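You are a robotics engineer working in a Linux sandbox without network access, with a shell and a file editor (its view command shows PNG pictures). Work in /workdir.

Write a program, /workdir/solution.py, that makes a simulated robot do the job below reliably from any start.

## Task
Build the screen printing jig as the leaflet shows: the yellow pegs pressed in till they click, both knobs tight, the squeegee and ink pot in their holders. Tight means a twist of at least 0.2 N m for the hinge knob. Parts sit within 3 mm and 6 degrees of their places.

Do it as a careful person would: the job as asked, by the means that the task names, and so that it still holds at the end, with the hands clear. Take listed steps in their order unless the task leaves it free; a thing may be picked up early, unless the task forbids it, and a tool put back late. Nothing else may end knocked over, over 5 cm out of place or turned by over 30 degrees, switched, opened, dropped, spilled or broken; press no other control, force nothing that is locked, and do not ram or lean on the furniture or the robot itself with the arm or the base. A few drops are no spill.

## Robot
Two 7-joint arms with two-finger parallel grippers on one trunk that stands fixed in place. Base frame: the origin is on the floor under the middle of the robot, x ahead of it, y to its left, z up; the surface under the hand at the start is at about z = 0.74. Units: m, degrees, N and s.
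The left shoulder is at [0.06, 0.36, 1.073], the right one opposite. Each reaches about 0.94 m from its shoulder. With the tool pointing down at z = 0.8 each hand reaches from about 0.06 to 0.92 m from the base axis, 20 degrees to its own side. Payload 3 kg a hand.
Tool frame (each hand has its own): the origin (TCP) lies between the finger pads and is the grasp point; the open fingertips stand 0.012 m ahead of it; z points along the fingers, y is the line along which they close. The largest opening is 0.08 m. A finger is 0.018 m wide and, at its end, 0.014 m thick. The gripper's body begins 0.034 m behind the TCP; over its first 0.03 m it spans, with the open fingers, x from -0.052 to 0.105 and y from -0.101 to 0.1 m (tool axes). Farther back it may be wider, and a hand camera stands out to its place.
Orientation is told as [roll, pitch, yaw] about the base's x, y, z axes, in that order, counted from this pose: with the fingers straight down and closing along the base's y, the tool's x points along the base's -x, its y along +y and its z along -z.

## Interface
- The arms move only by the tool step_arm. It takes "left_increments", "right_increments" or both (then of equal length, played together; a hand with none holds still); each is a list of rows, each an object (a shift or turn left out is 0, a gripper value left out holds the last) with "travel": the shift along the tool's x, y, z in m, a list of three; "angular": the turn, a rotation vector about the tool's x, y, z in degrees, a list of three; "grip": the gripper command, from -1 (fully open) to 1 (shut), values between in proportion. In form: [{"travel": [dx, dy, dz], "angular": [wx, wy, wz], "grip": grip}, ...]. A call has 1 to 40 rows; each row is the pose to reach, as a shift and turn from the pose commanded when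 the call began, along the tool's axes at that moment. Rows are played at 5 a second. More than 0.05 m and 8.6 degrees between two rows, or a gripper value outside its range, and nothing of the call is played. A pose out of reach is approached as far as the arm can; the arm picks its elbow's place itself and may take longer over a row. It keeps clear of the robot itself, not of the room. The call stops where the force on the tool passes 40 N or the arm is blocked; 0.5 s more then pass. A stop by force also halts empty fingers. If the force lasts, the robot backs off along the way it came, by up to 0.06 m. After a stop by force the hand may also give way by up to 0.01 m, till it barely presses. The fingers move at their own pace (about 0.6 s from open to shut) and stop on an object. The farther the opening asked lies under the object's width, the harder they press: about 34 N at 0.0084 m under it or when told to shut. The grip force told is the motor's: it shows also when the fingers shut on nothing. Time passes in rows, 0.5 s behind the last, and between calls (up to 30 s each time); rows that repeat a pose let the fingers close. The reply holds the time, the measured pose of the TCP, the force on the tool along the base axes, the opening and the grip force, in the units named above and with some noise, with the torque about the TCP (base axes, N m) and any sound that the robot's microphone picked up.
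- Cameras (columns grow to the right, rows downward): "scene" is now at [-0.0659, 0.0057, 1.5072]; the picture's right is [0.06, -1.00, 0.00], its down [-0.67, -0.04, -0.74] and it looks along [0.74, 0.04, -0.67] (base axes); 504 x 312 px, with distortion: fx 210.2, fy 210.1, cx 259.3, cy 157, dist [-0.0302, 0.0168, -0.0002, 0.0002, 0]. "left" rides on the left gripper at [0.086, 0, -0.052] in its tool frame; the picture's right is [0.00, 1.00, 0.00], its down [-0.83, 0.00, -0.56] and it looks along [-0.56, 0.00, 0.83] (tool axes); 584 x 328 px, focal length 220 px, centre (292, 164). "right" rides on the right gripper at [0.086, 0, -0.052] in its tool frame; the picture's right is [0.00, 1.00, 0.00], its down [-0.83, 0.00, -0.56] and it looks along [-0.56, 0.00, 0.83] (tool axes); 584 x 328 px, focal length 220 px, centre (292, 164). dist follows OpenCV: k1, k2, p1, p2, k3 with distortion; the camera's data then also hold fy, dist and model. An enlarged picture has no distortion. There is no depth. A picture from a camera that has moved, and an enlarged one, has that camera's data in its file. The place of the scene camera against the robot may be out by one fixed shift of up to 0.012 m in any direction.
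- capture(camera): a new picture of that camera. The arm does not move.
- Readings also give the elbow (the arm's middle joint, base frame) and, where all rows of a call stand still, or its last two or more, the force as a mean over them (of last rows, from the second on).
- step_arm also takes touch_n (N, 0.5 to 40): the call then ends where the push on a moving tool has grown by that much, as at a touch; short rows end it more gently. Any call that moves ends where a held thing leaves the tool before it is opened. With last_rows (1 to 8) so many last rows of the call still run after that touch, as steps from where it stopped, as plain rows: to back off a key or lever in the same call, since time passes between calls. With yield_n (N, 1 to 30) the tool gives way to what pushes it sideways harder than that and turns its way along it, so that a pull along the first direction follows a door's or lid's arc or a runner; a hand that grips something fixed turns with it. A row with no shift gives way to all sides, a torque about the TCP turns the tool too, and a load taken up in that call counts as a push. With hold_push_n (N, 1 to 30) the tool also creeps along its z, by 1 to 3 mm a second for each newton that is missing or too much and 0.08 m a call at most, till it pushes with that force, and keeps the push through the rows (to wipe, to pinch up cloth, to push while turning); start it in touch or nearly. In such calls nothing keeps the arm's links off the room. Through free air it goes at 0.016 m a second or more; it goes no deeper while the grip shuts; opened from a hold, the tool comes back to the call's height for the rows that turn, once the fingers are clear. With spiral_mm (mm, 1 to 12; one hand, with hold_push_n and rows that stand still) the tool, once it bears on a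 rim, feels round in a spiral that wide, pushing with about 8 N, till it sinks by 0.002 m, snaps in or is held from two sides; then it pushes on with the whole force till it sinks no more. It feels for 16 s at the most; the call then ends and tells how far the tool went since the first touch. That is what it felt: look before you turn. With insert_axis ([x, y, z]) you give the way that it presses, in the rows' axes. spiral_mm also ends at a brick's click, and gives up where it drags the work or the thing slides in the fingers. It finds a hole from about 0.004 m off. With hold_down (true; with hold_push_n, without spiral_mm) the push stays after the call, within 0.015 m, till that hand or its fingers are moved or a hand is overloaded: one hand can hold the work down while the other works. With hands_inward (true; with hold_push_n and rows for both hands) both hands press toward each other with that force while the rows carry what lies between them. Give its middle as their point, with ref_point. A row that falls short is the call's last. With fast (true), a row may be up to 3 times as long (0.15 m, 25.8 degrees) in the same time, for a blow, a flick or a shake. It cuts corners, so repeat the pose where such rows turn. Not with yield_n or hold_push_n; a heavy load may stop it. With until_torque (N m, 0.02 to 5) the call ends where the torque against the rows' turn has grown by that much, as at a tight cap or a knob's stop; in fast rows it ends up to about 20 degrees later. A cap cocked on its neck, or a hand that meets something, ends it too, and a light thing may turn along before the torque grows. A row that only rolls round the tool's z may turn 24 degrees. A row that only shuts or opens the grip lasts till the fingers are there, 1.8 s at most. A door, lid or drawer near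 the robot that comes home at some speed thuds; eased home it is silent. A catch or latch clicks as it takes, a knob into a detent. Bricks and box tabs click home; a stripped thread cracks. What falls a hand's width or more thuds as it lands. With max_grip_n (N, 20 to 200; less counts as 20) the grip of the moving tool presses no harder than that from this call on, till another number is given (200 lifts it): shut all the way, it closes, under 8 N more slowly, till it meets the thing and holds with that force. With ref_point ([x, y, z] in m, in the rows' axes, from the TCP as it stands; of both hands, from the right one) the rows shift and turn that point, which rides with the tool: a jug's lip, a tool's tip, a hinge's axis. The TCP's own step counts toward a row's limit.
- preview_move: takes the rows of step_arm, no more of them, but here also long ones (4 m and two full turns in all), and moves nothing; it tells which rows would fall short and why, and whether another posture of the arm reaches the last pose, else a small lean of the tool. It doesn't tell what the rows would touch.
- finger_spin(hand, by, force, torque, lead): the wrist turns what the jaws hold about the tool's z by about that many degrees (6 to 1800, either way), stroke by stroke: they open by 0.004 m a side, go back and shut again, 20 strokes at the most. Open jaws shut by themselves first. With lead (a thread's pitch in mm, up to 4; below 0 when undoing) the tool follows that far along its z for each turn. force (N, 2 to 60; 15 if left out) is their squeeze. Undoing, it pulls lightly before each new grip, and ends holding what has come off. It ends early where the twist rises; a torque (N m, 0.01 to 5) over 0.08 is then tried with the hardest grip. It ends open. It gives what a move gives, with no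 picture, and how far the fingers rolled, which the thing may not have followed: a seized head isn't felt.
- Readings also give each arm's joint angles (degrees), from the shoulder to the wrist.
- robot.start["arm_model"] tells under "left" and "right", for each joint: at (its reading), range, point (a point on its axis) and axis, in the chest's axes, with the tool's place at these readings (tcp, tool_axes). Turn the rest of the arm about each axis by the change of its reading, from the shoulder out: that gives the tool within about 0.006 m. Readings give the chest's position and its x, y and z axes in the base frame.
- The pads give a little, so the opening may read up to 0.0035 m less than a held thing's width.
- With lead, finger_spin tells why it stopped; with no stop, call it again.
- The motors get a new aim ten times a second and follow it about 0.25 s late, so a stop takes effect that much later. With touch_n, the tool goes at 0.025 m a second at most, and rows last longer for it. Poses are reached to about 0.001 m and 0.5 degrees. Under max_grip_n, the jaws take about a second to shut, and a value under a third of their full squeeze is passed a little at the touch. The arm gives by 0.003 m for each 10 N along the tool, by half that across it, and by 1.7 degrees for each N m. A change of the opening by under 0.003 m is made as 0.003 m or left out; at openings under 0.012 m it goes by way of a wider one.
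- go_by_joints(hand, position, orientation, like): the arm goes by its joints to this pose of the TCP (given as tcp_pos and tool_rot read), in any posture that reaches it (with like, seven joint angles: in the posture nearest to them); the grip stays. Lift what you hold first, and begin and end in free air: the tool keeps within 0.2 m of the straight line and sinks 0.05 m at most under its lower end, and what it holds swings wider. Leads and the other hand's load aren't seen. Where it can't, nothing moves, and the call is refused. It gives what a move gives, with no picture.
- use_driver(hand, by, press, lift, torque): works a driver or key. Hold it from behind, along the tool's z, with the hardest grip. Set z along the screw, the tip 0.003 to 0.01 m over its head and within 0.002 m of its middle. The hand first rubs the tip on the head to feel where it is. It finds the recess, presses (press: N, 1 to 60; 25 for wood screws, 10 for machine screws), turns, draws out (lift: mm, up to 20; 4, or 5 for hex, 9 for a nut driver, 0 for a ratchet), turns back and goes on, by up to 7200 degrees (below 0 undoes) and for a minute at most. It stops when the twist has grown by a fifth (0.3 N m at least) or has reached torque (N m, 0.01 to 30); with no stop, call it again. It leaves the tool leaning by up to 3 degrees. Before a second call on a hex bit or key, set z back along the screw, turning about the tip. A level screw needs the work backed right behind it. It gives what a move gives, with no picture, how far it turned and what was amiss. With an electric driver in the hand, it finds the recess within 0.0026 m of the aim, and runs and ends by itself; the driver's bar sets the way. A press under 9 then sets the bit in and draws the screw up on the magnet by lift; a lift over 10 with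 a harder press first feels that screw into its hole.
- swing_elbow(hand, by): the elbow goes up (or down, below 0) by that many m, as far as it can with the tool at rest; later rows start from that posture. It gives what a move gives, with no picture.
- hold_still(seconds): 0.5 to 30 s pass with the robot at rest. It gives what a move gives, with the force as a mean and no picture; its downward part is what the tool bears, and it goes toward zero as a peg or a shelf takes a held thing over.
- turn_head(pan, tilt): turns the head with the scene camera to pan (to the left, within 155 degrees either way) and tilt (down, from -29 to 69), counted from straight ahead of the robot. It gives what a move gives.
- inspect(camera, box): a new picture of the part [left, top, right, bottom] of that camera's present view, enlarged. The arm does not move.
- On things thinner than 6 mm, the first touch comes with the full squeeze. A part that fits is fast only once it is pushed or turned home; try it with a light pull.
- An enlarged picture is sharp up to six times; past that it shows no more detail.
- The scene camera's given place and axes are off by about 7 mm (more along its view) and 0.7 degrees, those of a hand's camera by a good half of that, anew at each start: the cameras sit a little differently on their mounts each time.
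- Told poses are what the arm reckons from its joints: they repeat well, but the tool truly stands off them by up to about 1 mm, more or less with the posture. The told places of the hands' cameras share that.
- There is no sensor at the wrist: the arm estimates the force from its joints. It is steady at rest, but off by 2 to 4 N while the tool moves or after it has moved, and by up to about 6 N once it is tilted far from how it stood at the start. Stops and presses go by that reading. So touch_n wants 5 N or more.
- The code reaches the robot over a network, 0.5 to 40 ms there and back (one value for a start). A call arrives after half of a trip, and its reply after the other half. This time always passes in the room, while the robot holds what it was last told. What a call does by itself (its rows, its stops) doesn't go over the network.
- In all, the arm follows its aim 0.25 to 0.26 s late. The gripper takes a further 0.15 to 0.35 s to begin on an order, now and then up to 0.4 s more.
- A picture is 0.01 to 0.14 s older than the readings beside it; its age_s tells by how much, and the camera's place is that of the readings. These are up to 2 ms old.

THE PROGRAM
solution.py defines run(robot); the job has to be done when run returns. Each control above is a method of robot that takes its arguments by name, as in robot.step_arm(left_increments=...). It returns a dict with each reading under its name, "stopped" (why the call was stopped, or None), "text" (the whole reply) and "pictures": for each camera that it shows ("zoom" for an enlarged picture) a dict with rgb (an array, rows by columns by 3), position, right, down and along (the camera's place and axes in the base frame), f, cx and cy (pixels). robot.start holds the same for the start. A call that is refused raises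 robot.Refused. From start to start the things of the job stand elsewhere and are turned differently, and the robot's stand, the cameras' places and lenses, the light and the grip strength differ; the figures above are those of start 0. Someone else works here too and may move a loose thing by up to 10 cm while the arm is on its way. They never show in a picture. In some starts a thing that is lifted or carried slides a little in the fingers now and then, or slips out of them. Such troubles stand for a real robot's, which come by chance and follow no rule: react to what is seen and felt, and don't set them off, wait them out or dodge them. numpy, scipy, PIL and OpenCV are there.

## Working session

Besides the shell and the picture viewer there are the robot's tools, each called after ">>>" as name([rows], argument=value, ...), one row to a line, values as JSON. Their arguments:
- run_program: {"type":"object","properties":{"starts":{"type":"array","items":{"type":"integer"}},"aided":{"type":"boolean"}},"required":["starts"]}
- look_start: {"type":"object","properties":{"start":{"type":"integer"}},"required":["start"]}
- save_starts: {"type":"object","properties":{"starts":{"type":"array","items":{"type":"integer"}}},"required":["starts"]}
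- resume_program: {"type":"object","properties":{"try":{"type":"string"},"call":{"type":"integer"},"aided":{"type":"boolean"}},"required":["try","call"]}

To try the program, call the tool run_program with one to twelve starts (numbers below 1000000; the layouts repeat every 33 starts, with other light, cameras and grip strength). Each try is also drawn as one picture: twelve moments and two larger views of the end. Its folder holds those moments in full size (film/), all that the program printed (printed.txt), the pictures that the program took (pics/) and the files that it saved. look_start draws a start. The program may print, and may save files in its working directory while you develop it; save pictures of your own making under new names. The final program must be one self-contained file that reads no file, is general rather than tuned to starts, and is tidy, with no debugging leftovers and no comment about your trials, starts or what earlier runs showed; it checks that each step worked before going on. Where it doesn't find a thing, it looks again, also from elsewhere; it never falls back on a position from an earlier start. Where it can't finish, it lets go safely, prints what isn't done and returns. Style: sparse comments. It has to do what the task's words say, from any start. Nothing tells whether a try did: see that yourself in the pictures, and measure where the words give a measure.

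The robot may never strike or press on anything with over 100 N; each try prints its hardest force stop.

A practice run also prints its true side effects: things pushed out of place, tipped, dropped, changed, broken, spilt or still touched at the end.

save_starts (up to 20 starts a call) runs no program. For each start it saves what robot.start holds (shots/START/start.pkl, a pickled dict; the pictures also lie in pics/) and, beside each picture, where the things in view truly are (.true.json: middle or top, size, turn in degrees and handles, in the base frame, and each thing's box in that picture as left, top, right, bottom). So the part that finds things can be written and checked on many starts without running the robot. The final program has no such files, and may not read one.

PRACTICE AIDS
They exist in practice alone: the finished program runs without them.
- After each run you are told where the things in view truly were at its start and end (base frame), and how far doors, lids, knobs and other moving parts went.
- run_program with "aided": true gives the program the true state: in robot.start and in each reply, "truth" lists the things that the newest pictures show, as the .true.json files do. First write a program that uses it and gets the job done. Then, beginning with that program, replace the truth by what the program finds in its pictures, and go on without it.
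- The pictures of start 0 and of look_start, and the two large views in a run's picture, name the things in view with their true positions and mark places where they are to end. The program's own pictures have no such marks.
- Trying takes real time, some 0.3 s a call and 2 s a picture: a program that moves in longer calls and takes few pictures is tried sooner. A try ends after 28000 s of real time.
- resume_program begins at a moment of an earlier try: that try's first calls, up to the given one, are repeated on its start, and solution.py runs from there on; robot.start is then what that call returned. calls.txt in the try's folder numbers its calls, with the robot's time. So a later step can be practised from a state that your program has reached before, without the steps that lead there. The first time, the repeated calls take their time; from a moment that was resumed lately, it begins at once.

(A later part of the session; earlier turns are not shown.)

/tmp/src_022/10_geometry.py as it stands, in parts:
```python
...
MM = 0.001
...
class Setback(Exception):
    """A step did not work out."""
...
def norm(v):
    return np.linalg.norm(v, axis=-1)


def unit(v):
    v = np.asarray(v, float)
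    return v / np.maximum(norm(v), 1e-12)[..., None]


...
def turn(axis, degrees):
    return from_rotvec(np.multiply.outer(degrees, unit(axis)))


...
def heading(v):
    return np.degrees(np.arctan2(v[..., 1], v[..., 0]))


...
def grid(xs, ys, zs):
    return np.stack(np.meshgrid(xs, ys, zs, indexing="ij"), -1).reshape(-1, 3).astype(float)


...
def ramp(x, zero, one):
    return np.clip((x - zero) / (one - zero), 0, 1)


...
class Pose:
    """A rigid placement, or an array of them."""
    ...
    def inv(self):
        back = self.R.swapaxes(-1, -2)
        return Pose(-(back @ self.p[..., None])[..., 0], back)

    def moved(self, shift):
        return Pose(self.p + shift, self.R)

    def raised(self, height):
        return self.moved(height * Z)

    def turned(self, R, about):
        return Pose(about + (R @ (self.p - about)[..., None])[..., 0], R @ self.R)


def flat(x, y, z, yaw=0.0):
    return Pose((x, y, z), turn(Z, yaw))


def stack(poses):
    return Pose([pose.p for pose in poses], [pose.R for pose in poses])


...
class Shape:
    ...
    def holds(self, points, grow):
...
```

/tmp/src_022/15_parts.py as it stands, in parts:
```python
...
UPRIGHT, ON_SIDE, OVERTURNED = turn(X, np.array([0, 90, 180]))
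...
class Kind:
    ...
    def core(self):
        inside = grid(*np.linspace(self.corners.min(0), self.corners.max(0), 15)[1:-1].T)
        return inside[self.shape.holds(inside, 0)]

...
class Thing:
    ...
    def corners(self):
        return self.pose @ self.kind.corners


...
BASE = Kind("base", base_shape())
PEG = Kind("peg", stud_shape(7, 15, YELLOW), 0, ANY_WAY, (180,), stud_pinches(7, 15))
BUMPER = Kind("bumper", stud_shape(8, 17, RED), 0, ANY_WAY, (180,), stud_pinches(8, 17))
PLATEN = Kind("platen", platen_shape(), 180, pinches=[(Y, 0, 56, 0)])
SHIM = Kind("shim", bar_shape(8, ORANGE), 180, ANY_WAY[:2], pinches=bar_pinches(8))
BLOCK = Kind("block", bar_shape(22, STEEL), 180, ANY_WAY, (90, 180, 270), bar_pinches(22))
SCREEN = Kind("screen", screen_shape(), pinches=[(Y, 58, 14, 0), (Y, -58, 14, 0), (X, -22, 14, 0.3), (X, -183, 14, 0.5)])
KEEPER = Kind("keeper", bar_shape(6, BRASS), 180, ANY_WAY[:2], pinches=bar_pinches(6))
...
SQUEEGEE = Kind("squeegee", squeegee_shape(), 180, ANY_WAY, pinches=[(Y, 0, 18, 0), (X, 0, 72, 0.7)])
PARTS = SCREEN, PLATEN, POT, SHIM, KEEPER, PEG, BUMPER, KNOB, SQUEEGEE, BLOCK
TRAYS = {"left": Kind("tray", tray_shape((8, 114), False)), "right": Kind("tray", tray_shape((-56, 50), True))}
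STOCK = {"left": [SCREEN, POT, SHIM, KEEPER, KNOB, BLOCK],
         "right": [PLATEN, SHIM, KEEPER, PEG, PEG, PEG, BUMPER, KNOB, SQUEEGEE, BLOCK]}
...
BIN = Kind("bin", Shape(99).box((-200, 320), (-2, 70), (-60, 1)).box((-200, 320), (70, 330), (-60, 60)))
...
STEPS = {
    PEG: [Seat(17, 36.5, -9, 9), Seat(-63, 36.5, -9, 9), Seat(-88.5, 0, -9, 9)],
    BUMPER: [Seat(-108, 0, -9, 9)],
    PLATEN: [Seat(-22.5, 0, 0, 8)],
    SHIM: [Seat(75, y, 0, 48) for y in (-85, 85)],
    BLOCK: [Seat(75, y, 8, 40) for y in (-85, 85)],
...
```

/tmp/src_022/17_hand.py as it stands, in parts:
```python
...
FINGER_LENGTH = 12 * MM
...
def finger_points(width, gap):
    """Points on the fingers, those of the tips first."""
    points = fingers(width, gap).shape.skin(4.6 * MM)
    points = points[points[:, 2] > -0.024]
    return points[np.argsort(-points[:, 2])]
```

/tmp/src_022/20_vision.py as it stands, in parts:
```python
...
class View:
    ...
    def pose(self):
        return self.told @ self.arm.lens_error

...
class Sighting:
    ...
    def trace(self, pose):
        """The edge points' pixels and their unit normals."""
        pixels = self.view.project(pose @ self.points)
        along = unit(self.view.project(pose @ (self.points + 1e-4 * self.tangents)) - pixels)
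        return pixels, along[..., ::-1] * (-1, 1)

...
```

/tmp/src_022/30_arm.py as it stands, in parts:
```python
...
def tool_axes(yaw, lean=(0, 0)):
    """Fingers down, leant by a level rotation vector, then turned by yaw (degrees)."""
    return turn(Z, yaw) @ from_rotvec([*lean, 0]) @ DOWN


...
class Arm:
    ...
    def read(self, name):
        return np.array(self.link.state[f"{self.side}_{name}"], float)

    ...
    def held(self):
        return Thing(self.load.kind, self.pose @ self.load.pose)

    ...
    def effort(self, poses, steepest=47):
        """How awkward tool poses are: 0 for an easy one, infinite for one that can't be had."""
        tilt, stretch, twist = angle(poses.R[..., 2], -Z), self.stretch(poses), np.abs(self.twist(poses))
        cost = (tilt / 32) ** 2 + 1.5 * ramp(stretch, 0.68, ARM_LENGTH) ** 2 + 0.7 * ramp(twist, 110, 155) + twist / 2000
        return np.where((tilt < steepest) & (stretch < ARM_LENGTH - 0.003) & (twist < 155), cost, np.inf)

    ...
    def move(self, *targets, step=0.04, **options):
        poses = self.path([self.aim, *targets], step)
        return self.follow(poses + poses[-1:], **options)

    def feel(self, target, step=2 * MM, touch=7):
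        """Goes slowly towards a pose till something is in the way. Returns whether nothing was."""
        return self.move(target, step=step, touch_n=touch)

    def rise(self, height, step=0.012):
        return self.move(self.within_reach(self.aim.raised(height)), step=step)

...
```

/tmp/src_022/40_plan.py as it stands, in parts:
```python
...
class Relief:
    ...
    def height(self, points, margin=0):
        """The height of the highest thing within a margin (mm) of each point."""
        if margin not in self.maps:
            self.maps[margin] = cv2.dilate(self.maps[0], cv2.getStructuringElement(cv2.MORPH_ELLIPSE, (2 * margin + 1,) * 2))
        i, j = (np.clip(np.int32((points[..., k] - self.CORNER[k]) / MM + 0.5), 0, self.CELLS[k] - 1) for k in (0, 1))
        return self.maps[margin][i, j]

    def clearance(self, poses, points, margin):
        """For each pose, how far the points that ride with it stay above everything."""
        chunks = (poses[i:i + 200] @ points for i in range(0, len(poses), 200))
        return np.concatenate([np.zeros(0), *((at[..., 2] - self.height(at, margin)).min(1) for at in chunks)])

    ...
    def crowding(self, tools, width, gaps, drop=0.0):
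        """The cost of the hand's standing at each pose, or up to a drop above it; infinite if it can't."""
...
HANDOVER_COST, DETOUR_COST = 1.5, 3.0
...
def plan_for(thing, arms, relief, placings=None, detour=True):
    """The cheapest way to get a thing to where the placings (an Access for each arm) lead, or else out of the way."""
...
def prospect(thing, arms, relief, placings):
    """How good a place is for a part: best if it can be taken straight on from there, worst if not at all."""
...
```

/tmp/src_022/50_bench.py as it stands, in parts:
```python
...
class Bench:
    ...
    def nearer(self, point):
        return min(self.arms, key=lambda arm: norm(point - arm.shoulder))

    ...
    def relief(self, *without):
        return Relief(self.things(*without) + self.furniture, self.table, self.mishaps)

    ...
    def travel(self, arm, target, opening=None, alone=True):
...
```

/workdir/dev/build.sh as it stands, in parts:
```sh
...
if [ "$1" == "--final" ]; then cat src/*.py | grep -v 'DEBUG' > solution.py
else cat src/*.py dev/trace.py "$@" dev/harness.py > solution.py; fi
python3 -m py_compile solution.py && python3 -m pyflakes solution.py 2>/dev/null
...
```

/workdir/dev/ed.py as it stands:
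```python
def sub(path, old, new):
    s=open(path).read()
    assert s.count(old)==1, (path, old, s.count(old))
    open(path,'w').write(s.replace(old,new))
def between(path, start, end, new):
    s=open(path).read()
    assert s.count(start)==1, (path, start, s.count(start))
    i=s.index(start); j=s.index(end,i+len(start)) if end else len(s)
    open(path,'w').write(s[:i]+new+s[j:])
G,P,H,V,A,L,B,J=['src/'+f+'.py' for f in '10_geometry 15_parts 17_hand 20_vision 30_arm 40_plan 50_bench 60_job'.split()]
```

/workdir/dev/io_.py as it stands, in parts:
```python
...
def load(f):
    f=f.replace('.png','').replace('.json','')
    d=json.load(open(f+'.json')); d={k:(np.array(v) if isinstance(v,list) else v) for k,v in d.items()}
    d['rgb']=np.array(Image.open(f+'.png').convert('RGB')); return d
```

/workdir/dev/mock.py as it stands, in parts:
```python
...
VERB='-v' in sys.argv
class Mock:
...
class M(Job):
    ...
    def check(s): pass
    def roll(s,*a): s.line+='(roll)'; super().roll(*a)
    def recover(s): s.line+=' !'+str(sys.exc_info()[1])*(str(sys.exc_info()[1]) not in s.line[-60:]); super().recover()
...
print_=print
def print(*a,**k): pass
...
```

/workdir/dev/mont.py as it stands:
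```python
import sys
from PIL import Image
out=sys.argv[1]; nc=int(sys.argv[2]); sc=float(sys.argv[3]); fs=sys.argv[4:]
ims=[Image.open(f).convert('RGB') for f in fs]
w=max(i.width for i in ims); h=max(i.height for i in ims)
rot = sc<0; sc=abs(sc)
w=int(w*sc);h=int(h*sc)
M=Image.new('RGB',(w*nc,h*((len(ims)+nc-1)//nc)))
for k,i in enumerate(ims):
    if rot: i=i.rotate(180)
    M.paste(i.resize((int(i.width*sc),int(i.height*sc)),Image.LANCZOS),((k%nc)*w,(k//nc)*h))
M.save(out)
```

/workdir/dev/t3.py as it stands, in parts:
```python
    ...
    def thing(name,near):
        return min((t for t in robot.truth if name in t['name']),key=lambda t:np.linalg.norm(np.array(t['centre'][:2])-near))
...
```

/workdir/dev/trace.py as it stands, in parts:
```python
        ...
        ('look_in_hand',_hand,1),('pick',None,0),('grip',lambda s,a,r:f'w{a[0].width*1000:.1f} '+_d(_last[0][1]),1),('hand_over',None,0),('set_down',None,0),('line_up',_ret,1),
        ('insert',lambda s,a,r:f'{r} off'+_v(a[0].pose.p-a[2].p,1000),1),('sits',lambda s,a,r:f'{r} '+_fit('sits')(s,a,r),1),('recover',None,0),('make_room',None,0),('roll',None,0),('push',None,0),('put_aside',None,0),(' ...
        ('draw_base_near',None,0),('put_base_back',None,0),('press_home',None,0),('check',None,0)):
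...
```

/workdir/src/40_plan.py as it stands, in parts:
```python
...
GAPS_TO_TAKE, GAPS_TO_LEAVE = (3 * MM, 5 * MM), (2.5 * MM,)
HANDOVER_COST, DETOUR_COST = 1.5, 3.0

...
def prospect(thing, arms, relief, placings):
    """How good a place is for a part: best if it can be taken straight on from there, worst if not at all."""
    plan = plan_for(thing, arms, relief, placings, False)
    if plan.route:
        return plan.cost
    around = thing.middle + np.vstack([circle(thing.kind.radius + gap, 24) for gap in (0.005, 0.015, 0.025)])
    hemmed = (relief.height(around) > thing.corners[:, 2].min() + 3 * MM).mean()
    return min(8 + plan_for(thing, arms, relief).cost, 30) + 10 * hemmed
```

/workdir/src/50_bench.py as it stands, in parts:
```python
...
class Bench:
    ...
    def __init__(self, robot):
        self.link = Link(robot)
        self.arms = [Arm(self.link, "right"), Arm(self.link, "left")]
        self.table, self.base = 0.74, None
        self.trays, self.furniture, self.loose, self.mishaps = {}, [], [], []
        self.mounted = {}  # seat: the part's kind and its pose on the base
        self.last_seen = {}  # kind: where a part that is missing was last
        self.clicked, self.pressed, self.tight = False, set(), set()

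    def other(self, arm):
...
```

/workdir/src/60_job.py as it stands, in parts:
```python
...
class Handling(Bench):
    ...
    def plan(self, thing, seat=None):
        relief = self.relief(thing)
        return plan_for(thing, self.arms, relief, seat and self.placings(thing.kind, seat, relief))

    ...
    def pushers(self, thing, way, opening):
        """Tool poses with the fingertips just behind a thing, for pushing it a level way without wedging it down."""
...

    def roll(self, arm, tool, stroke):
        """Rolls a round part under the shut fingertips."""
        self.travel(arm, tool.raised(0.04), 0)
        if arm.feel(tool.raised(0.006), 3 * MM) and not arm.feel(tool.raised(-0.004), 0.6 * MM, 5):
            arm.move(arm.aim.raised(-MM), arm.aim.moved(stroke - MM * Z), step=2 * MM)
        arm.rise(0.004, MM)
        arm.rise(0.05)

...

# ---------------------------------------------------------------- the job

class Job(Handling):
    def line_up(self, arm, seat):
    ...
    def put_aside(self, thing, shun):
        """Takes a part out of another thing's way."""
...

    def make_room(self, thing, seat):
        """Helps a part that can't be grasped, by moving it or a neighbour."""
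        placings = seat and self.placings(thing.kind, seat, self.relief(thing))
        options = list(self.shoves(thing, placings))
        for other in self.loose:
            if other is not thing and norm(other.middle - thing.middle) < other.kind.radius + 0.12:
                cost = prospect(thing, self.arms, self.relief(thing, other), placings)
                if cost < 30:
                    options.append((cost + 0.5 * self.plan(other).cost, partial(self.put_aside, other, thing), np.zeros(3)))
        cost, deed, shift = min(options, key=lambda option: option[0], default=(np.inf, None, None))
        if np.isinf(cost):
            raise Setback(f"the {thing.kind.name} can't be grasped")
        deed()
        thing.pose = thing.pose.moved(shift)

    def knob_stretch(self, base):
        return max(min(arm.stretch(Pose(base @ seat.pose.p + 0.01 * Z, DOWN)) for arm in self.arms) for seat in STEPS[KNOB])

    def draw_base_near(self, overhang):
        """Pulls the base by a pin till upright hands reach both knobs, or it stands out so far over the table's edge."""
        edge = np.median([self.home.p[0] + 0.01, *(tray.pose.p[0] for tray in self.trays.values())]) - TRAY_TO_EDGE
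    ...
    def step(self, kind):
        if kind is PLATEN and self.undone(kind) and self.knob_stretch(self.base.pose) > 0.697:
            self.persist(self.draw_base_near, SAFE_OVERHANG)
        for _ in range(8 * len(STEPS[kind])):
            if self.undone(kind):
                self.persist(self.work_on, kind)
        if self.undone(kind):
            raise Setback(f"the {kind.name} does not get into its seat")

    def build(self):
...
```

```bash
cd /workdir && python3 - <<'E'
import json,glob,numpy as np,collections
rows=collections.defaultdict(list)
for s in range(20):
    T={}
    for f in glob.glob(f'shots/{s}/pics/*.true.json'):
        for t in json.load(open(f))['things']: T[(t['name'],tuple(t['centre']))]=t
    b=[t for t in T.values() if t['name']=='printing jig base'][0]['centre']
    for t in T.values():
        c=np.array(t['centre']); sh=np.array([0.06,0.36*np.sign(c[1]-b[1])])
        rows[t['name']].append((c[0]-b[0],abs(c[1]-b[1]),np.hypot(*(c[:2]-sh)),t['tilt'],c[2]))
for k,v in rows.items():
    v=np.array(v)
    if len(v)>8: print(k[:22].ljust(22),len(v),'dx',v[:,0].min().round(3),v[:,0].max().round(3),'dy',v[:,1].min().round(3),v[:,1].max().round(3),'far',v[:,2].max().round(3),'tilts',dict(collections.Counter((v[:,3]/10).round().astype(int).tolist())))
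E
python3 - <<'E'
import pickle,numpy as np
c=pickle.load(open('/workdir/dev/cals.pkl','rb'))
for k,v in c.items(): print(k,np.round(v['base'][0],3),np.round(v['leftt'][0],3),np.round(v['rightt'][0],3),np.round(v['bin'][0],3))
E
```

```text
printing jig base      20 dx 0.0 0.0 dy 0.0 0.0 far 0.737 tilts {0: 20}
screen bumper          20 dx -0.041 0.035 dy 0.257 0.372 far 0.746 tilts {0: 18, 9: 1, 1: 1}
tag platen             20 dx 0.063 0.147 dy 0.322 0.443 far 0.863 tilts {0: 18, 1: 1, 2: 1}
hinge shim             40 dx -0.111 0.039 dy 0.177 0.443 far 0.766 tilts {1: 7, 0: 31, 2: 2}
hinge block            40 dx -0.113 0.035 dy 0.163 0.444 far 0.779 tilts {0: 39, 1: 1}
keeper plate           40 dx -0.111 0.042 dy 0.16 0.435 far 0.73 tilts {0: 37, 1: 2, 2: 1}
tag screen             20 dx 0.064 0.141 dy 0.257 0.341 far 0.843 tilts {0: 20}
tag squeegee           20 dx 0.023 0.144 dy 0.153 0.48 far 0.862 tilts {9: 5, 8: 1, 0: 13, 7: 1}
sealed ink pot         20 dx -0.111 0.028 dy 0.159 0.43 far 0.79 tilts {0: 20}
register peg           60 dx -0.112 0.043 dy 0.16 0.438 far 0.769 tilts {0: 10, 9: 50}
hinge knob             20 dx -0.101 0.042 dy 0.157 0.436 far 0.756 tilts {0: 20}
0 [0.732 0.05  0.755] [0.748 0.347 0.748] [ 0.744 -0.255  0.748] [0.748 0.52  0.8  ]
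1 [ 0.732 -0.05   0.754] [0.761 0.237 0.747] [ 0.742 -0.345  0.748] [0.761 0.42  0.8  ]
2 [ 0.732 -0.001  0.755] [0.743 0.294 0.748] [ 0.742 -0.295  0.748] [0.743 0.469 0.799]
3 [ 0.733 -0.101  0.755] [0.747 0.186 0.748] [ 0.742 -0.396  0.748] [0.747 0.369 0.8  ]
4 [ 0.782 -0.151  0.756] [0.808 0.138 0.749] [ 0.792 -0.445  0.749] [0.808 0.32  0.801]
5 [ 0.732 -0.051  0.755] [0.739 0.247 0.749] [ 0.733 -0.344  0.748] [0.739 0.421 0.8  ]
6 [ 0.771 -0.01   0.756] [0.792 0.294 0.75 ] [ 0.792 -0.295  0.75 ] [0.791 0.472 0.799]
7 [ 0.782 -0.15   0.756] [0.794 0.147 0.749] [ 0.787 -0.446  0.749] [0.794 0.32  0.8  ]
8 [ 0.782 -0.1    0.755] [0.798 0.201 0.748] [ 0.791 -0.395  0.748] [0.798 0.37  0.801]
9 [ 0.733 -0.102  0.756] [0.743 0.193 0.749] [ 0.742 -0.396  0.75 ] [0.743 0.369 0.8  ]
10 [ 0.732 -0.051  0.754] [0.757 0.238 0.747] [ 0.741 -0.346  0.747] [0.757 0.419 0.8  ]
11 [ 0.733 -0.049  0.755] [0.742 0.247 0.748] [ 0.743 -0.344  0.748] [0.742 0.423 0.801]
12 [0.733 0.05  0.755] [0.743 0.344 0.748] [ 0.743 -0.245  0.748] [0.743 0.519 0.8  ]
13 [ 0.731 -0.051  0.755] [0.742 0.243 0.748] [ 0.744 -0.341  0.748] [0.742 0.418 0.799]
```

```bash
cd /workdir && cp -r src /tmp/src_023 && cat > dev/mc.py <<'E'
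"""Planner Monte Carlo on random layouts. usage: mc.py FIRST LAST [-v]"""
import sys
_n=__name__; __name__='m'; exec(open('dev/mock.py').read()); __name__=_n
def layout(seed):
    g=np.random.default_rng(seed); x0=g.choice([0.732,0.782],p=[.25,.75]); y0=g.choice([-0.15,-0.1,-0.05,0,0.05])
    T={'left':flat(x0+0.01+g.uniform(0,0.02),y0+0.295-g.uniform(0,0.01),0.7483,g.normal()*2),'right':flat(x0+0.01,y0-0.295,0.7483,g.normal()*1.5)}
    b=flat(x0,y0,0.755)
    if g.random()<0.07: b=flat(x0+g.uniform(-.02,.02),y0,0.755,g.choice([-90,90])+g.normal()*4)
    c={'base':(b.p,b.R),'bin':((T['left'].p[0],y0+0.47,0.8),np.eye(3)),**{k+'t':(T[k].p,T[k].R) for k in T}}
    fixed=[Thing(TRAYS[k],T[k]) for k in T]+[Thing(BASE,b),Thing(BIN,Pose(*c['bin']))]; out=[]
    def hit(t,others,grow):
        pts=t.pose@t.kind.skin; pts=pts[pts[:,2]>0.7483+grow+2e-4]; h=np.zeros(len(pts),bool); rev=False
        for o in others:
            if norm(o.middle-t.middle)<o.kind.radius+t.kind.radius:
                h|=o.kind.shape.holds(o.pose.inv()@pts,grow)
                if o.kind in PARTS: rev|=t.kind.shape.holds(t.pose.inv()@(o.pose@o.kind.skin),grow).any()
        return pts[h],rev
    for side in T:
        for kind in sorted(STOCK[side],key=lambda k:-k.radius):
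            far=kind in (PLATEN,SCREEN,SQUEEGEE); moved=g.random()<0.3
            for _ in range(3000):
                dx=g.uniform(0.055,0.135) if far else g.uniform(-0.12,0.035); dy=g.uniform(-0.14,0.14) if kind is not SCREEN else g.uniform(-.045,.045)
                if kind is PLATEN: dy=g.uniform(-0.14,-0.02)
                if moved: a=g.uniform(0,6.283); r=g.uniform(0.04,0.1); dx+=r*np.cos(a); dy+=r*np.sin(a)
                if abs(dx)>0.15 or abs(dy)>0.14: continue
                lie={PEG:[UPRIGHT,OVERTURNED]+[ON_SIDE]*8,BUMPER:[OVERTURNED]*8+[ON_SIDE],SQUEEGEE:[OVERTURNED,OVERTURNED,ON_SIDE]}.get(kind,[UPRIGHT])
                R=turn(Z,g.uniform(0,360))@lie[g.integers(len(lie))]; spot=T[side]@np.array([dx,dy,0])
                if np.hypot(spot[0]-0.06,spot[1]-(0.36 if side=='left' else -0.36))>0.868: continue
                t=Thing(kind,Pose(spot-R@kind.middle-((kind.corners-kind.middle)@R[2]).min()*Z,R))
                if kind is SCREEN and t.corners[:,0].max()>T[side].p[0]+0.21: continue
                h,rev=hit(t,out,0.001)
                if len(h) or rev: continue
                h,_=hit(t,fixed,0.0005)
                if len(h):
                    if kind not in (SHIM,KEEPER,BLOCK,PLATEN) or g.random()<0.5: continue
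                    k=np.argmax([np.abs(((h-t.middle)@R[:,i]).mean())/np.ptp(kind.corners[:,i]) for i in (0,1)]); d=(h-t.middle)@R[:,k]; w=R[:,k]*np.sign(d.mean())
                    if ((h-t.middle)@w).min()<0.006: continue
                    piv=np.r_[(t.middle-w*np.ptp(kind.corners[:,k])/2)[:2],0.7483]; P0=t.pose
                    for a in range(3,22):
                        t.pose=P0.turned(turn(np.cross(w,Z),a),piv)
                        if not len(hit(t,fixed,0.0002)[0]): break
                    else: continue
                out.append(t); break
            else: raise RuntimeError(kind.name)
    return c,[(t.kind.name,t.pose.p,t.pose.R,1) for t in out]
def picture(j,path):
    r=j.relief(); im=cv2.applyColorMap(np.uint8(np.clip((r.maps[0]-0.735)*3500,0,255)),cv2.COLORMAP_TURBO); y=int((j.base.pose.p[1]+0.85)*1000)
    cv2.imwrite(path,im[250:720,max(y-520,0):y+520][::-1,::-1])
class MM_(M):
    def drag(s,*a): s.line+='(drag)'; Job.drag(s,*a)
    def persist(s,a,*b,tries=8): return super().persist(a,*b,tries=min(tries,3))
    def make_room(s,t,seat): s.roomed=t; super().make_room(t,seat)
if __name__=='__main__':
    a=[x for x in sys.argv[1:] if x!='-v']
    for seed in (range(int(a[0]),int(a[1])+1) if ',' not in a[0] else map(int,filter(None,a[0].split(',')))):
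        r=Mock(); j=MM_(r); r.job=j; j.c,j.found=layout(seed); t0=time.time(); j.roomed=None
        try: j.build()
        except Exception as e:
            t=j.roomed; j.line+=' FAILED '+(str(e) if isinstance(e,Setback) and not VERB else traceback.format_exc()[-900:])
            if t: j.line+=f' {t.middle*1000} d{norm((t.middle-j.nearer(t.middle).shoulder)[:2]):.3f} up{t.pose.R[2]}'
            picture(j,f'/tmp/mc_{seed}.png')
        print_(seed,f'cpu{time.time()-t0:.0f}',j.line,[n for n in r.notes if 'load hits' not in n] or '',flush=True)
E
(python3 dev/mc.py 0 11 > /tmp/mc_a.txt 2>&1 & python3 dev/mc.py 12 23 > /tmp/mc_b.txt 2>&1; wait); cat /tmp/mc_a.txt /tmp/mc_b.txt | sed -E 's/ [a-z ]{3,4}:[LR]H?( |$)/ /g; s/ [a-z ]{3,4}:[LR]H?( |$)/ /g' | cut -c1-330
```

```text
0 cpu19  pull84 peg:RH4w7 bump:RH5w7 pull16 bloc:L keep:LD8w66 keep:ROOM !the keeper can't be grasped keep:ROOM ! keep:ROOM ! keep:ROOM !the keeper can't be grasped FAILED the keeper can't be grasped [ 796.314 -226.26   754.045] d0.748 up[0.    0.259 0.966] 
1 cpu27  pull84 peg:RH4w7 peg:RD8w14 peg:RH4w7 bump:RH5w7 pull0 plat:R5w56 shim:R3w66 keep:L ink :L sque:RH6w72(push) 
2 cpu43  pull84 peg:RH4w7 peg:RD7w14 peg:LH4w7 peg:RD8w24 peg:LH4w7 bump:RH5w7 pull16 shim:L5w22 scre:L knob:R sque:RD7w18 sque:LH4w18(push) 
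3 cpu35  pull52 peg:RH4w7 peg:RH5w7 peg:RD7w14 peg:RH4w7 bump:RH5w7 bloc:L keep:R sque:RD6w18 sque:LH4w18(push) 
4 cpu41  pull84 peg:RD8w24 peg:RH4w7 peg:RD8w14 peg:RH4w7 peg:ROOM(roll) peg:RD7w14 peg:RH4w7 bump:RH5w7 pull16 shim:ROOM !the shim can't be grasped shim:R3w66 shim:ROOM ! shim:ROOM ! shim:ROOM !the shim can't be grasped FAILED the shim can't be grasped [831.37  482.028 752.3  ] d0.781 up[0. 0. 1.] ['r hand hits peg@roll<make_ro
5 cpu43  pull84 peg:RH5w7 peg:RD6w14 peg:RH4w7 peg:RD11w24 peg:RH4w7 bump:RH5w7 pull16 plat:ROOM sque:RD3w18 bloc:L keep:L5w22 ink :L sque:LH4w18(push) 
6 cpu41  pull84 peg:RD7w14 peg:RH4w7 peg:RD8w24 peg:RH4w7 peg:ROOM shim:RD4w66 peg:RH5w7 bump:RH5w7 pull16 plat:ROOM sque:RD4w18 bloc:L keep:R sque:RH4w18(push) 
7 cpu36  pull84 peg:RD8w24 peg:RH4w7 peg:RD8w24 peg:RH4w7 bump:RH6w7 pull12 plat:ROOM sque:RD3w18 bloc:L keep:R sque:LH4w18(push) 
8 cpu32  pull84 peg:RH4w7 peg:ROOM bump:RD3w16 peg:RD8w24 peg:RH4w7 bump:RH5w7 pull16 bloc:L keep:R sque:RH7w72(push) 
9 cpu27  pull84 peg:RH5w7 peg:RH5w7 peg:RD11w24 peg:LH4w7 bump:RH5w7 pull16 plat:ROOM !the platen can't be grasped plat:ROOM ! plat:ROOM ! FAILED the platen can't be grasped [ 909.225 -274.643  755.3  ] d0.854 up[0. 0. 1.] 
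10 cpu50  pull84 peg:RD6w14 peg:LH4w7 peg:RD6w14 peg:LH4w7 peg:RD9w24 peg:LH4w7 bump:RH5w7 pull16 bloc:L keep:R sque:RH7w72(push) 
11 cpu30  pull44 peg:RH4w7 peg:RH4w7 peg:RD9w14 peg:RH4w7 bump:RH5w7 bloc:L keep:R sque:RH6w72(push) 
12 cpu32  pull84 peg:RD10w14 peg:LH4w7 peg:RD7w24 peg:RH4w7 bump:RH6w7 pull16 plat:ROOM(push) plat:ROOM !the platen can't be grasped plat:ROOM ! plat:ROOM ! FAILED the platen can't be grasped [ 913.746 -307.321  755.3  ] d0.855 up[0. 0. 1.] ['r stretch@push<make_room<work_on']
13 cpu22  pull84 peg:RH4w7 peg:RH4w7 peg:RH5w7 bump:RH5w7 pull16 plat:R3w56 bloc:R knob:L sque:RH3w72(push) 
14 cpu30  pull84 peg:RH5w7 peg:RH5w7 peg:RD7w24 peg:RH4w7 bump:RH5w7 pull0 bloc:L keep:R sque:RH5w18(push) 
15 cpu40  pull84 peg:RH5w7 peg:RD6w14 peg:RH4w7 peg:ROOM shim:RD4w22 peg:RD7w24 peg:RH4w7 bump:RH5w7 pull0 bloc:L keep:R sque:RH6w72(push) 
16 cpu22  pull84 peg:RH4w7 peg:RH4w7 bump:RH5w7 pull16 plat:ROOM sque:RD5w72 bloc:L keep:ROOM sque:RD3w18 ink :L sque:RH4w18(push) 
17 cpu35  pull84 peg:RH4w7 peg:RH4w7 peg:RH5w7 bump:RD7w26 bump:RH3w7 pull16 shim:R4w66 scre:LD4w14 scre:L3w14 knob:R sque:RD7w72 sque:LH4w18(push) 
18 cpu24  pull84 peg:RH4w7 peg:RH4w7 peg:RH5w7 bump:RH5w7 pull16 bloc:L keep:R sque:RH6w72(push) 
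19 cpu29  pull84 peg:RH5w7 peg:RH5w7 peg:RD8w14 peg:RH4w7 bump:RH5w7 pull16 shim:L4w66 scre:L keep:ROOM !the keeper can't be grasped keep:ROOM ! keep:ROOM ! keep:ROOM !the keeper can't be grasped FAILED the keeper can't be grasped [746.096 320.398 751.3  ] d0.687 up[0. 0. 1.] 
20 cpu48  pull84 peg:RD6w14 peg:LH4w7 peg:RD7w24 peg:RH4w7 peg:RD8w24 peg:RH4w7 bump:RH5w7 pull16 bloc:L keep:R sque:RH7w72(push) 
21 cpu50  pull84 peg:RD6w14 peg:RH4w7 peg:RD7w24 peg:RH4w7 peg:RD7w24 peg:RH4w7 bump:RH5w7 pull16 plat:R3w56 bloc:R knob:L sque:RH6w18(push) 
22 cpu24  pull84 peg:RH5w7 peg:RH5w7 bump:RH6w7 pull0 plat:RD7w56 bloc:L keep:R sque:RH6w72(push) 
23 cpu21  pull84 peg:RH4w7 peg:RH4w7 peg:RD6w14 peg:RH4w7 bump:RH4w7 pull16 plat:ROOM !the platen can't be grasped plat:ROOM ! plat:ROOM ! FAILED the platen can't be grasped [ 883.253 -377.085  767.943] d0.823 up[0.225 0.    0.974] 
```

```bash
cd /workdir && cat > /tmp/e1.py <<'E'
exec(open('dev/ed.py').read())
between(J,"    def roll(self, arm, tool, stroke):","\n\n# ---------------------------------------------------------------- the job",'''    def draggers(self, thing):
        """Tool poses with a fingertip's corner on a part that lies flat; on an edge the fingers would slip."""
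        kind, up = thing.kind, thing.pose.R[2]
        face, size = np.sign(up) * (np.abs(up) == np.abs(up).max()), np.ptp(kind.corners, axis=0)
        spots = kind.middle + size * (face / 2 + (face == 0) * grid(*[(-0.27, 0, 0.27)] * 3))
        spots = np.unique(spots[kind.shape.holds(spots - MM * face, 0)], axis=0)
        if not kind.period or not len(spots) or size @ np.abs(face) > 1.2 * size.min():
            return None
        axes = [tool_axes(yaw, (roll, lean)) for yaw in range(0, 360, 30) for roll in (-8, 8) for lean in (-38, -24, -10, 10, 24, 38)]
        tips = [min(finger_points(0, 0) @ R.T, key=lambda point: point[2]) for R in axes]
        tools = stack([Pose(spot - tip, R) for spot in thing.pose @ spots for R, tip in zip(axes, tips)])
        cost = np.minimum(*(arm.effort(tools) for arm in self.arms)) + self.relief(thing).crowding(tools, 0, (0,))
        return tools[np.argsort(cost)[:120]]

    def drag(self, arm, tool, stroke, depth):
        """Bears on a part with the shut fingertips and takes it along; a round one rolls."""
        self.travel(arm, tool.raised(0.04), 0)
        if arm.feel(tool.raised(0.006), 3 * MM) and not arm.feel(tool.raised(-0.004), 0.6 * MM, 5):
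            arm.move(arm.aim.raised(-depth), arm.aim.moved(stroke - depth * Z), step=2 * MM)
        arm.rise(0.004 + depth, MM)
        arm.rise(0.05)

    def shoves(self, thing, placings):
        """Ways to push, drag or roll a part elsewhere: cost, deed and the part's expected shift."""
        relief, kind = self.relief(thing), thing.kind
        opening = round(float(np.clip(kind.radius - 0.02, 0, 0.05)), 3)

        def options(deed, tools, stroke, shift, opening, start, *arguments):
            places = thing.pose.moved(np.outer(np.linspace(0.3, 1, 6), shift))
            places = Pose(places.p, [places.R] * 6)
            if relief.clearance(places, kind.skin, 0).min() > -3 * MM and relief.height(places[-1] @ kind.middle, 0) > self.table + MM:
                cost = start + np.mean([relief.crowding(tools.moved(share * stroke), opening, (0,)) for share in np.linspace(0, 1, 6)], 0)
                efforts = {arm: np.maximum(arm.effort(tools), arm.effort(tools.moved(stroke))) for arm in self.arms}
                arm = min(self.arms, key=lambda arm: (cost + efforts[arm]).min())
                cost += efforts[arm]
                if np.isfinite(cost.min()):
                    yield (cost.min() + prospect(Thing(kind, places[-1]), self.arms, relief, placings),
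                           partial(deed, arm, tools[cost.argmin()], stroke, *arguments), shift)

        whole, on_top = self.relief(), self.draggers(thing)
        for way in turn(Z, heading(thing.pose.R[:, 0 if kind.period else 2]) + np.arange(0, 360, 45)) @ X:
            behind = self.pushers(thing, way, opening)
            start = whole.crowding(behind.raised(MM), opening, (0,))
            for length in (0.025, 0.055):
                yield from options(self.push, behind, way * (length + 0.008), way * length, opening, start, opening)
            for length in (0.018, 0.04, 0.075) if on_top else ():
                yield from options(self.drag, on_top, way * length, way * length, 0, 0.5, 3 * MM)
        if kind.period == 0 and abs(thing.pose.R[2, 2]) < 0.3:
            top = np.r_[(thing.pose @ kind.core.mean(0))[:2], thing.corners[:, 2].max() + FINGER_LENGTH]
            for way in np.outer((1, -1), unit(np.cross(Z, thing.pose.R[:, 2]))):
                tools = stack([Pose(top - 0.007 * way, tool_axes(heading(way) + yaw)) for yaw in (-90, 90)])
                yield from options(self.drag, tools, 0.028 * way, 0.014 * way, 0, 0, MM)
''')
sub(L,"""    return min(8 + plan_for(thing, arms, relief).cost, 30) + 10 * hemmed""",
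"""    far = min(norm((thing.middle - arm.shoulder)[:2]) for arm in arms)
    return min(8 + plan_for(thing, arms, relief).cost, 30) + 10 * hemmed + 10 * ramp(far, 0.77, 0.9)""")
sub('dev/mock.py',"    def roll(s,*a): s.line+='(roll)'; super().roll(*a)","    def drag(s,*a): s.line+='(drag)' if a[-1]>0.002 else '(roll)'; s.link.robot.skip=1; super().drag(*a); s.link.robot.skip=0")
sub('dev/mc.py',"    def drag(s,*a): s.line+='(drag)'; Job.drag(s,*a)\n","")
sub('dev/trace.py',"('roll',None,0)","('drag',None,0)")
E
python3 /tmp/e1.py; cat > dev/mcs.sh <<'E'
#!/bin/bash
# condensed mc output
cat "$@" | sed -E 's/ [a-z ]{3,4}:[LR][HD]?([0-9]+w[0-9]+)?\b//g; s/ pull[0-9]+//g' | cut -c1-300
E
chmod +x dev/mcs.sh; (python3 dev/mc.py 0,4,9, > /tmp/mc_a.txt 2>&1 & python3 dev/mc.py 12,19,23 > /tmp/mc_b.txt 2>&1; wait); dev/mcs.sh /tmp/mc_a.txt /tmp/mc_b.txt
```

```text
0 cpu27  keep:ROOM(drag)(push) 
4 cpu91  peg:ROOM(roll) shim:ROOM(drag) shim:ROOM(drag) shim:ROOM(drag) shim:ROOM(drag) shim:ROOM(drag) shim:ROOM(drag) shim:ROOM(drag) shim:ROOM(drag) shim:ROOM(drag) shim:ROOM(drag) shim:ROOM(drag) shim:ROOM(drag) shim:ROOM(drag) shim:ROOM(drag) shim:ROOM(drag) FAILED the shim does not get into it
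9 cpu36  plat:ROOM(drag) plat:ROOM(drag) plat:ROOM(drag) plat:ROOM(drag) plat:ROOM(drag) plat:ROOM(drag) plat:ROOM(drag) plat:ROOM(drag) FAILED the platen does not get into its seat [ 915.648 -354.384  755.3  ] d0.856 up[0. 0. 1.] 
12 cpu54  plat:ROOM(drag)(push) 
19 cpu46  keep:ROOM(drag)(push) 
23 cpu38  plat:ROOM(drag)(push) 
```

```bash
cd /workdir && python3 dev/mont.py /tmp/m.jpg 1 0.9 /tmp/mc_4.png /tmp/mc_9.png
```

```text
(no output)
```

View /tmp/m.jpg

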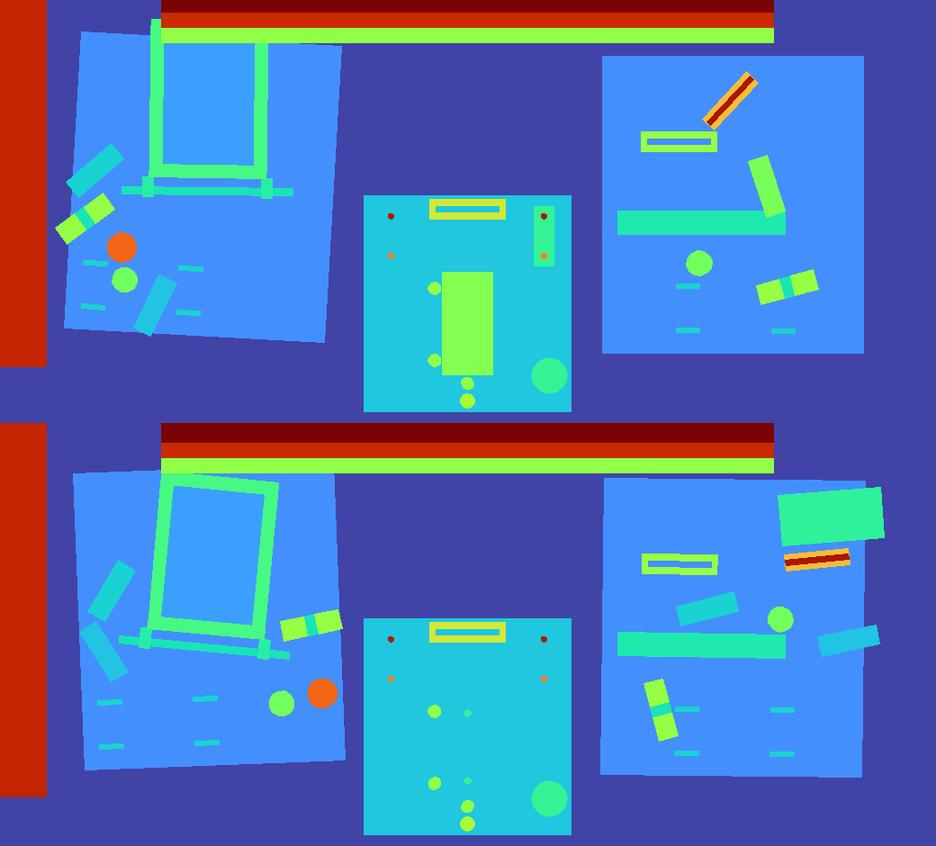

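```bash
cd /workdir && cat > /tmp/e2.py <<'E'
exec(open('dev/ed.py').read())
between(J,"    def make_room(self, thing, seat):","    def knob_stretch",'''    def make_room(self, thing, seat):
        """Helps a part that can't be grasped, by moving it or a neighbour; if no one move does, neighbours go first."""
        placings = seat and self.placings(thing.kind, seat, self.relief(thing))
        self.dead_ends.append(thing.middle)
        options = [(cost + 4 * (cost > STUCK) * (norm(self.dead_ends - thing.middle - shift) < 0.015).sum(), deed, shift)
                   for cost, deed, shift in self.shoves(thing, placings)]
        for other in self.loose:
            gap = norm((other.pose @ other.kind.skin)[::4, None, :2] - (thing.pose @ thing.kind.skin)[::4, :2]).min()
            if other is not thing and gap < 0.09:
                cost = prospect(thing, self.arms, self.relief(thing, other), placings)
                if cost < STUCK or gap < 0.05:
                    cost = min(cost, STUCK + 100 * gap) + 0.5 * self.plan(other).cost
                    options.append((cost, partial(self.put_aside, other, thing), np.zeros(3)))
        cost, deed, shift = min(options, key=lambda option: option[0], default=(np.inf, None, None))
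        if np.isinf(cost):
            raise Setback(f"the {thing.kind.name} can't be grasped")
        deed()
        thing.pose = thing.pose.moved(shift)

''')
sub(L,"relief).cost, 30) +","relief).cost, STUCK) +")
sub(L,"HANDOVER_COST, DETOUR_COST = 1.5, 3.0","HANDOVER_COST, DETOUR_COST, STUCK = 1.5, 3.0, 30")
sub(B,"        self.last_seen = {}  # kind: where a part that is missing was last\n","        self.last_seen = {}  # kind: where a part that is missing was last\n        self.dead_ends = []  # where a part could not be grasped\n")
sub(J,"for _ in range(8 * len(STEPS[kind])):","for _ in range(6 + 6 * len(STEPS[kind])):")
sub('dev/mc.py',"    def make_room(s,t,seat): s.roomed=t;","    def put_aside(s,t,o): s.line+=f'(aside {t.kind.name[:4]})'; super().put_aside(t,o)\n    def make_room(s,t,seat): s.roomed=t;")
E
python3 /tmp/e2.py; (python3 dev/mc.py 4, > /tmp/mc_a.txt 2>&1 & python3 dev/mc.py 9, > /tmp/mc_b.txt 2>&1; wait); dev/mcs.sh /tmp/mc_a.txt /tmp/mc_b.txt
nohup python3 dev/mc.py 24 63 > /tmp/mc_a.txt 2>&1 &
nohup python3 dev/mc.py 64 103 > /tmp/mc_b.txt 2>&1 &
sleep 420; dev/mcs.sh /tmp/mc_a.txt /tmp/mc_b.txt
```

```text
4 cpu68  peg:ROOM(roll) shim:ROOM(drag) shim:ROOM(aside scre) shim:ROOM(drag)(push) 
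9 cpu47  plat:ROOM(aside sque) plat:ROOM(drag) plat:ROOM(drag)(push) 
24 cpu76  peg:ROOM(aside plat) peg:ROOM(aside plat) peg:ROOM(aside plat) peg:ROOM(aside plat) peg:ROOM(aside plat) peg:ROOM(aside plat) peg:ROOM(aside plat) peg:ROOM(aside plat) peg:ROOM(aside plat) peg:ROOM(aside plat) peg:ROOM(aside plat) peg:ROOM(aside plat) peg:ROOM(aside plat) peg:ROOM(aside pl
25 cpu54 (push) 
26 cpu30 (push) 
27 cpu56  peg:ROOM(aside bump) peg:ROOM(roll) shim:ROOM(drag)(push) 
28 cpu38  peg:ROOM(aside shim)(push) 
29 cpu26 (push) 
30 cpu25  sque:ROOM(drag) sque:ROOM(drag)(push) 
31 cpu60  sque:ROOM(drag) sque:ROOM(drag) sque:ROOM(drag)(push) 
32 cpu50 (push) 
64 cpu40  peg:ROOM(roll)(push) 
65 cpu38 (push) 
66 cpu59  bump:ROOM(aside shim) bump:ROOM(aside shim) bump:ROOM(aside shim) bump:ROOM(aside shim) bump:ROOM(aside shim) bump:ROOM(aside shim) bump:ROOM(aside shim) bump:ROOM(aside shim) bump:ROOM(aside shim) bump:ROOM(aside shim) bump:ROOM(aside shim) bump:ROOM(aside shim) FAILED the bumper does not
67 cpu24 (push) 
68 cpu45  FAILED the platen does not get into its seat 
69 cpu44 (push) 
70 cpu73  peg:ROOM(aside keep) peg:ROOM(aside keep) peg:ROOM(aside keep) peg:ROOM(aside keep) peg:ROOM(aside keep) peg:ROOM(aside keep) peg:ROOM(aside keep) peg:ROOM(aside keep) peg:ROOM(aside keep) peg:ROOM(aside keep) peg:ROOM(aside keep) peg:ROOM(aside keep) peg:ROOM(aside keep) peg:ROOM(aside ke
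71 cpu32 (push) 
72 cpu44  shim:ROOM(drag)(push) 
```

```bash
cd /workdir && grep -E "^(24|66|68|70) " /tmp/mc_[ab].txt | sed -E 's/(.{260}).*(.{130})$/\1 ... \2/'; python3 dev/mont.py /tmp/m.jpg 2 0.62 /tmp/mc_24.png /tmp/mc_66.png /tmp/mc_68.png /tmp/mc_70.png
```

```text
/tmp/mc_a.txt:24 cpu76  pull84 peg:RD7w24 peg:RH4w7 peg:RD6w14 peg:RH4w7 peg:ROOM(aside plat) plat:RD5w56 peg:ROOM(aside plat) plat:RD5w56 peg:ROOM(aside plat) plat:RD5w56 peg:ROOM(aside plat) plat:RD5w56 peg:ROOM(aside plat) plat:RD5w56 peg:ROOM(aside plat) p ... D5w56 peg:ROOM(aside plat) plat:RD5w56 FAILED the peg does not get into its seat [ 871.539 -387.012  755.3  ] d0.812 up[0. 1. 0.] 
/tmp/mc_b.txt:66 cpu59  pull84 peg:R peg:RH4w7 peg:RH4w7 bump:ROOM(aside shim) shim:RD4w66 bump:ROOM(aside shim) shim:RD4w66 bump:ROOM(aside shim) shim:RD4w66 bump:ROOM(aside shim) shim:RD4w66 bump:ROOM(aside shim) shim:RD4w66 bump:ROOM(aside shim) shim:RD4w66 ... 6 bump:ROOM(aside shim) shim:RD4w66 FAILED the bumper does not get into its seat [ 717.824 -428.58   756.3  ] d0.661 up[0. 1. 0.] 
/tmp/mc_b.txt:68 cpu45  pull84 peg:RH5w7 peg:RD7w24 peg:RH4w7 peg:RD8w24 peg:RH4w7 bump:RH6w7 pull16 plat:RD6w56 plat:RD6w56 plat:RD6w56 plat:RD6w56 plat:RD6w56 plat:RD6w56 plat:RD6w56 plat:RD6w56 plat:RD6w56 plat:RD6w56 plat:RD6w56 plat:RD6w56 FAILED the platen does not get into its seat 
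/tmp/mc_b.txt:70 cpu73  pull84 peg:RH4w7 peg:RH4w7 peg:ROOM(aside keep) keep:RD3w22 peg:ROOM(aside keep) keep:RD3w22 peg:ROOM(aside keep) keep:RD3w22 peg:ROOM(aside keep) keep:RD3w22 peg:ROOM(aside keep) keep:RD3w22 peg:ROOM(aside keep) keep:RD3w22 peg:ROOM(as ... D3w22 peg:ROOM(aside keep) keep:RD3w22 FAILED the peg does not get into its seat [ 689.336 -364.493  755.3  ] d0.629 up[0. 1. 0.] 
```

View /tmp/m.jpg

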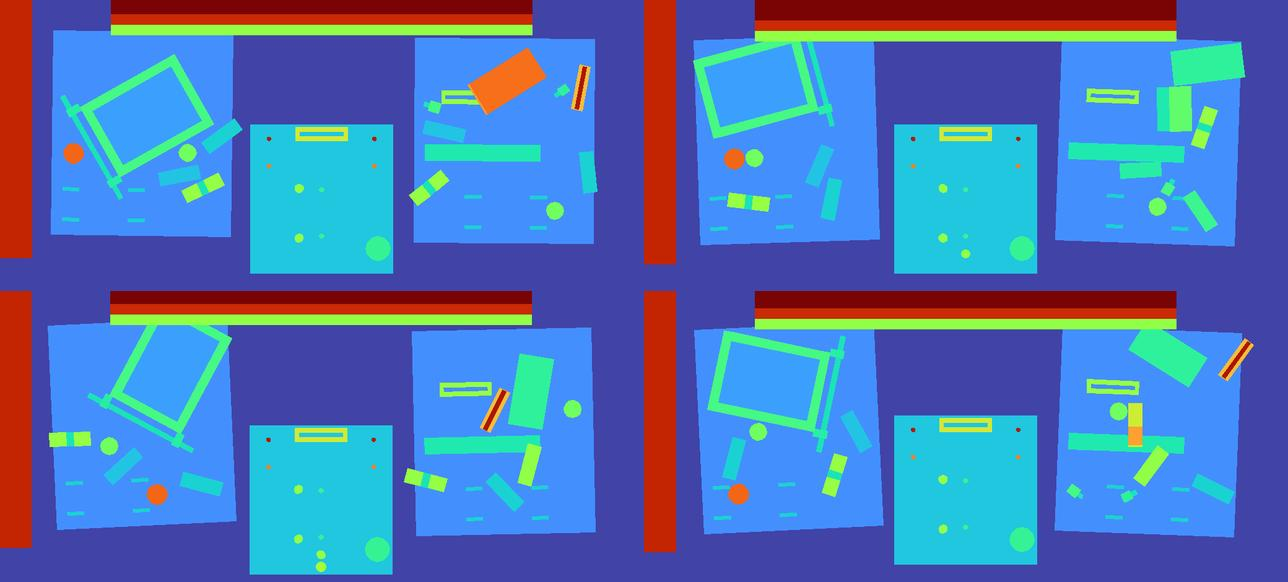

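```bash
cd /workdir && cat > /tmp/d.py <<'E'
import sys; sys.argv=['x']; _m=__name__; __name__='m2'; exec(open('dev/mc.py').read())
class D(MM_):
    def free_places(s,arm,relief,count,shun):
        o=super().free_places(arm,relief,count,shun)
        print_(arm.load.kind.name,'from',s.roomed and s.roomed.middle*1000,'held',arm.held.middle*1000,'tool',arm.aim.R[:,2],'n',len(o),[(round(c,1),p.p*1000) for c,p in o[:2]],flush=True)
        if shun or arm.load.kind is PLATEN:
            s.k+=1
            if s.k>1: raise KeyboardInterrupt
        return o
for seed in (70,66,24,68):
    r=Mock(); j=D(r); r.job=j; j.c,j.found=layout(seed); j.roomed=None; j.k=0
    try: j.build()
    except KeyboardInterrupt: pass
    print_(seed)
E
python3 /tmp/d.py 2>&1 | cut -c1-260; dev/mcs.sh /tmp/mc_a.txt /tmp/mc_b.txt | grep -c .;  grep -h FAILED /tmp/mc_[ab].txt | cut -d' ' -f1 | tr '\n' ' '
```

```text
keeper from [ 689.336 -364.493  755.3  ] held [ 736.737 -399.655  785.194] tool [-0.014  0.01  -1.   ] n 0 []
keeper from [ 689.336 -364.493  755.3  ] held [ 736.737 -399.655  785.194] tool [-0.014  0.01  -1.   ] n 0 []
70
shim from [ 717.824 -428.58   756.3  ] held [ 744.648 -382.259  780.842] tool [-0.017 -0.001 -1.   ] n 0 []
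shim from [ 717.824 -428.58   756.3  ] held [ 744.648 -382.259  780.842] tool [-0.017 -0.001 -1.   ] n 0 []
66
peg from None held [ 689.776 -280.496  781.3  ] tool [-0.  0. -1.] n 12 [(np.float64(1.5), array([ 668.11 , -180.197,  755.3  ])), (np.float64(1.6), array([ 657.718, -162.197,  755.3  ]))]
peg from None held [ 720.187 -263.039  781.3  ] tool [-0. -0. -1.] n 12 [(np.float64(1.4), array([ 657.718, -162.197,  755.3  ])), (np.float64(1.6), array([ 668.11 , -180.197,  755.3  ]))]
platen from [ 871.539 -387.012  755.3  ] held [ 888.416 -299.473  795.814] tool [ 0.266 -0.423 -0.866] n 0 []
platen from [ 871.539 -387.012  755.3  ] held [ 888.416 -299.473  795.814] tool [ 0.266 -0.423 -0.866] n 0 []
24
peg from None held [ 724.144 -274.038  781.3  ] tool [ 0.  0. -1.] n 12 [(np.float64(1.7), array([ 658.599, -216.603,  755.3  ])), (np.float64(1.7), array([ 666.313, -225.795,  755.3  ]))]
peg from None held [ 737.871 -320.369  781.3  ] tool [-0. -0. -1.] n 12 [(np.float64(1.8), array([ 646.781, -218.686,  755.3  ])), (np.float64(1.9), array([ 658.599, -216.603,  755.3  ]))]
platen from None held [ 857.024 -389.126  805.5  ] tool [ 0.255 -0.043 -0.966] n 0 []
platen from None held [ 857.024 -389.126  805.5  ] tool [ 0.255 -0.043 -0.966] n 0 []
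68
23
24 66 68 70 
```

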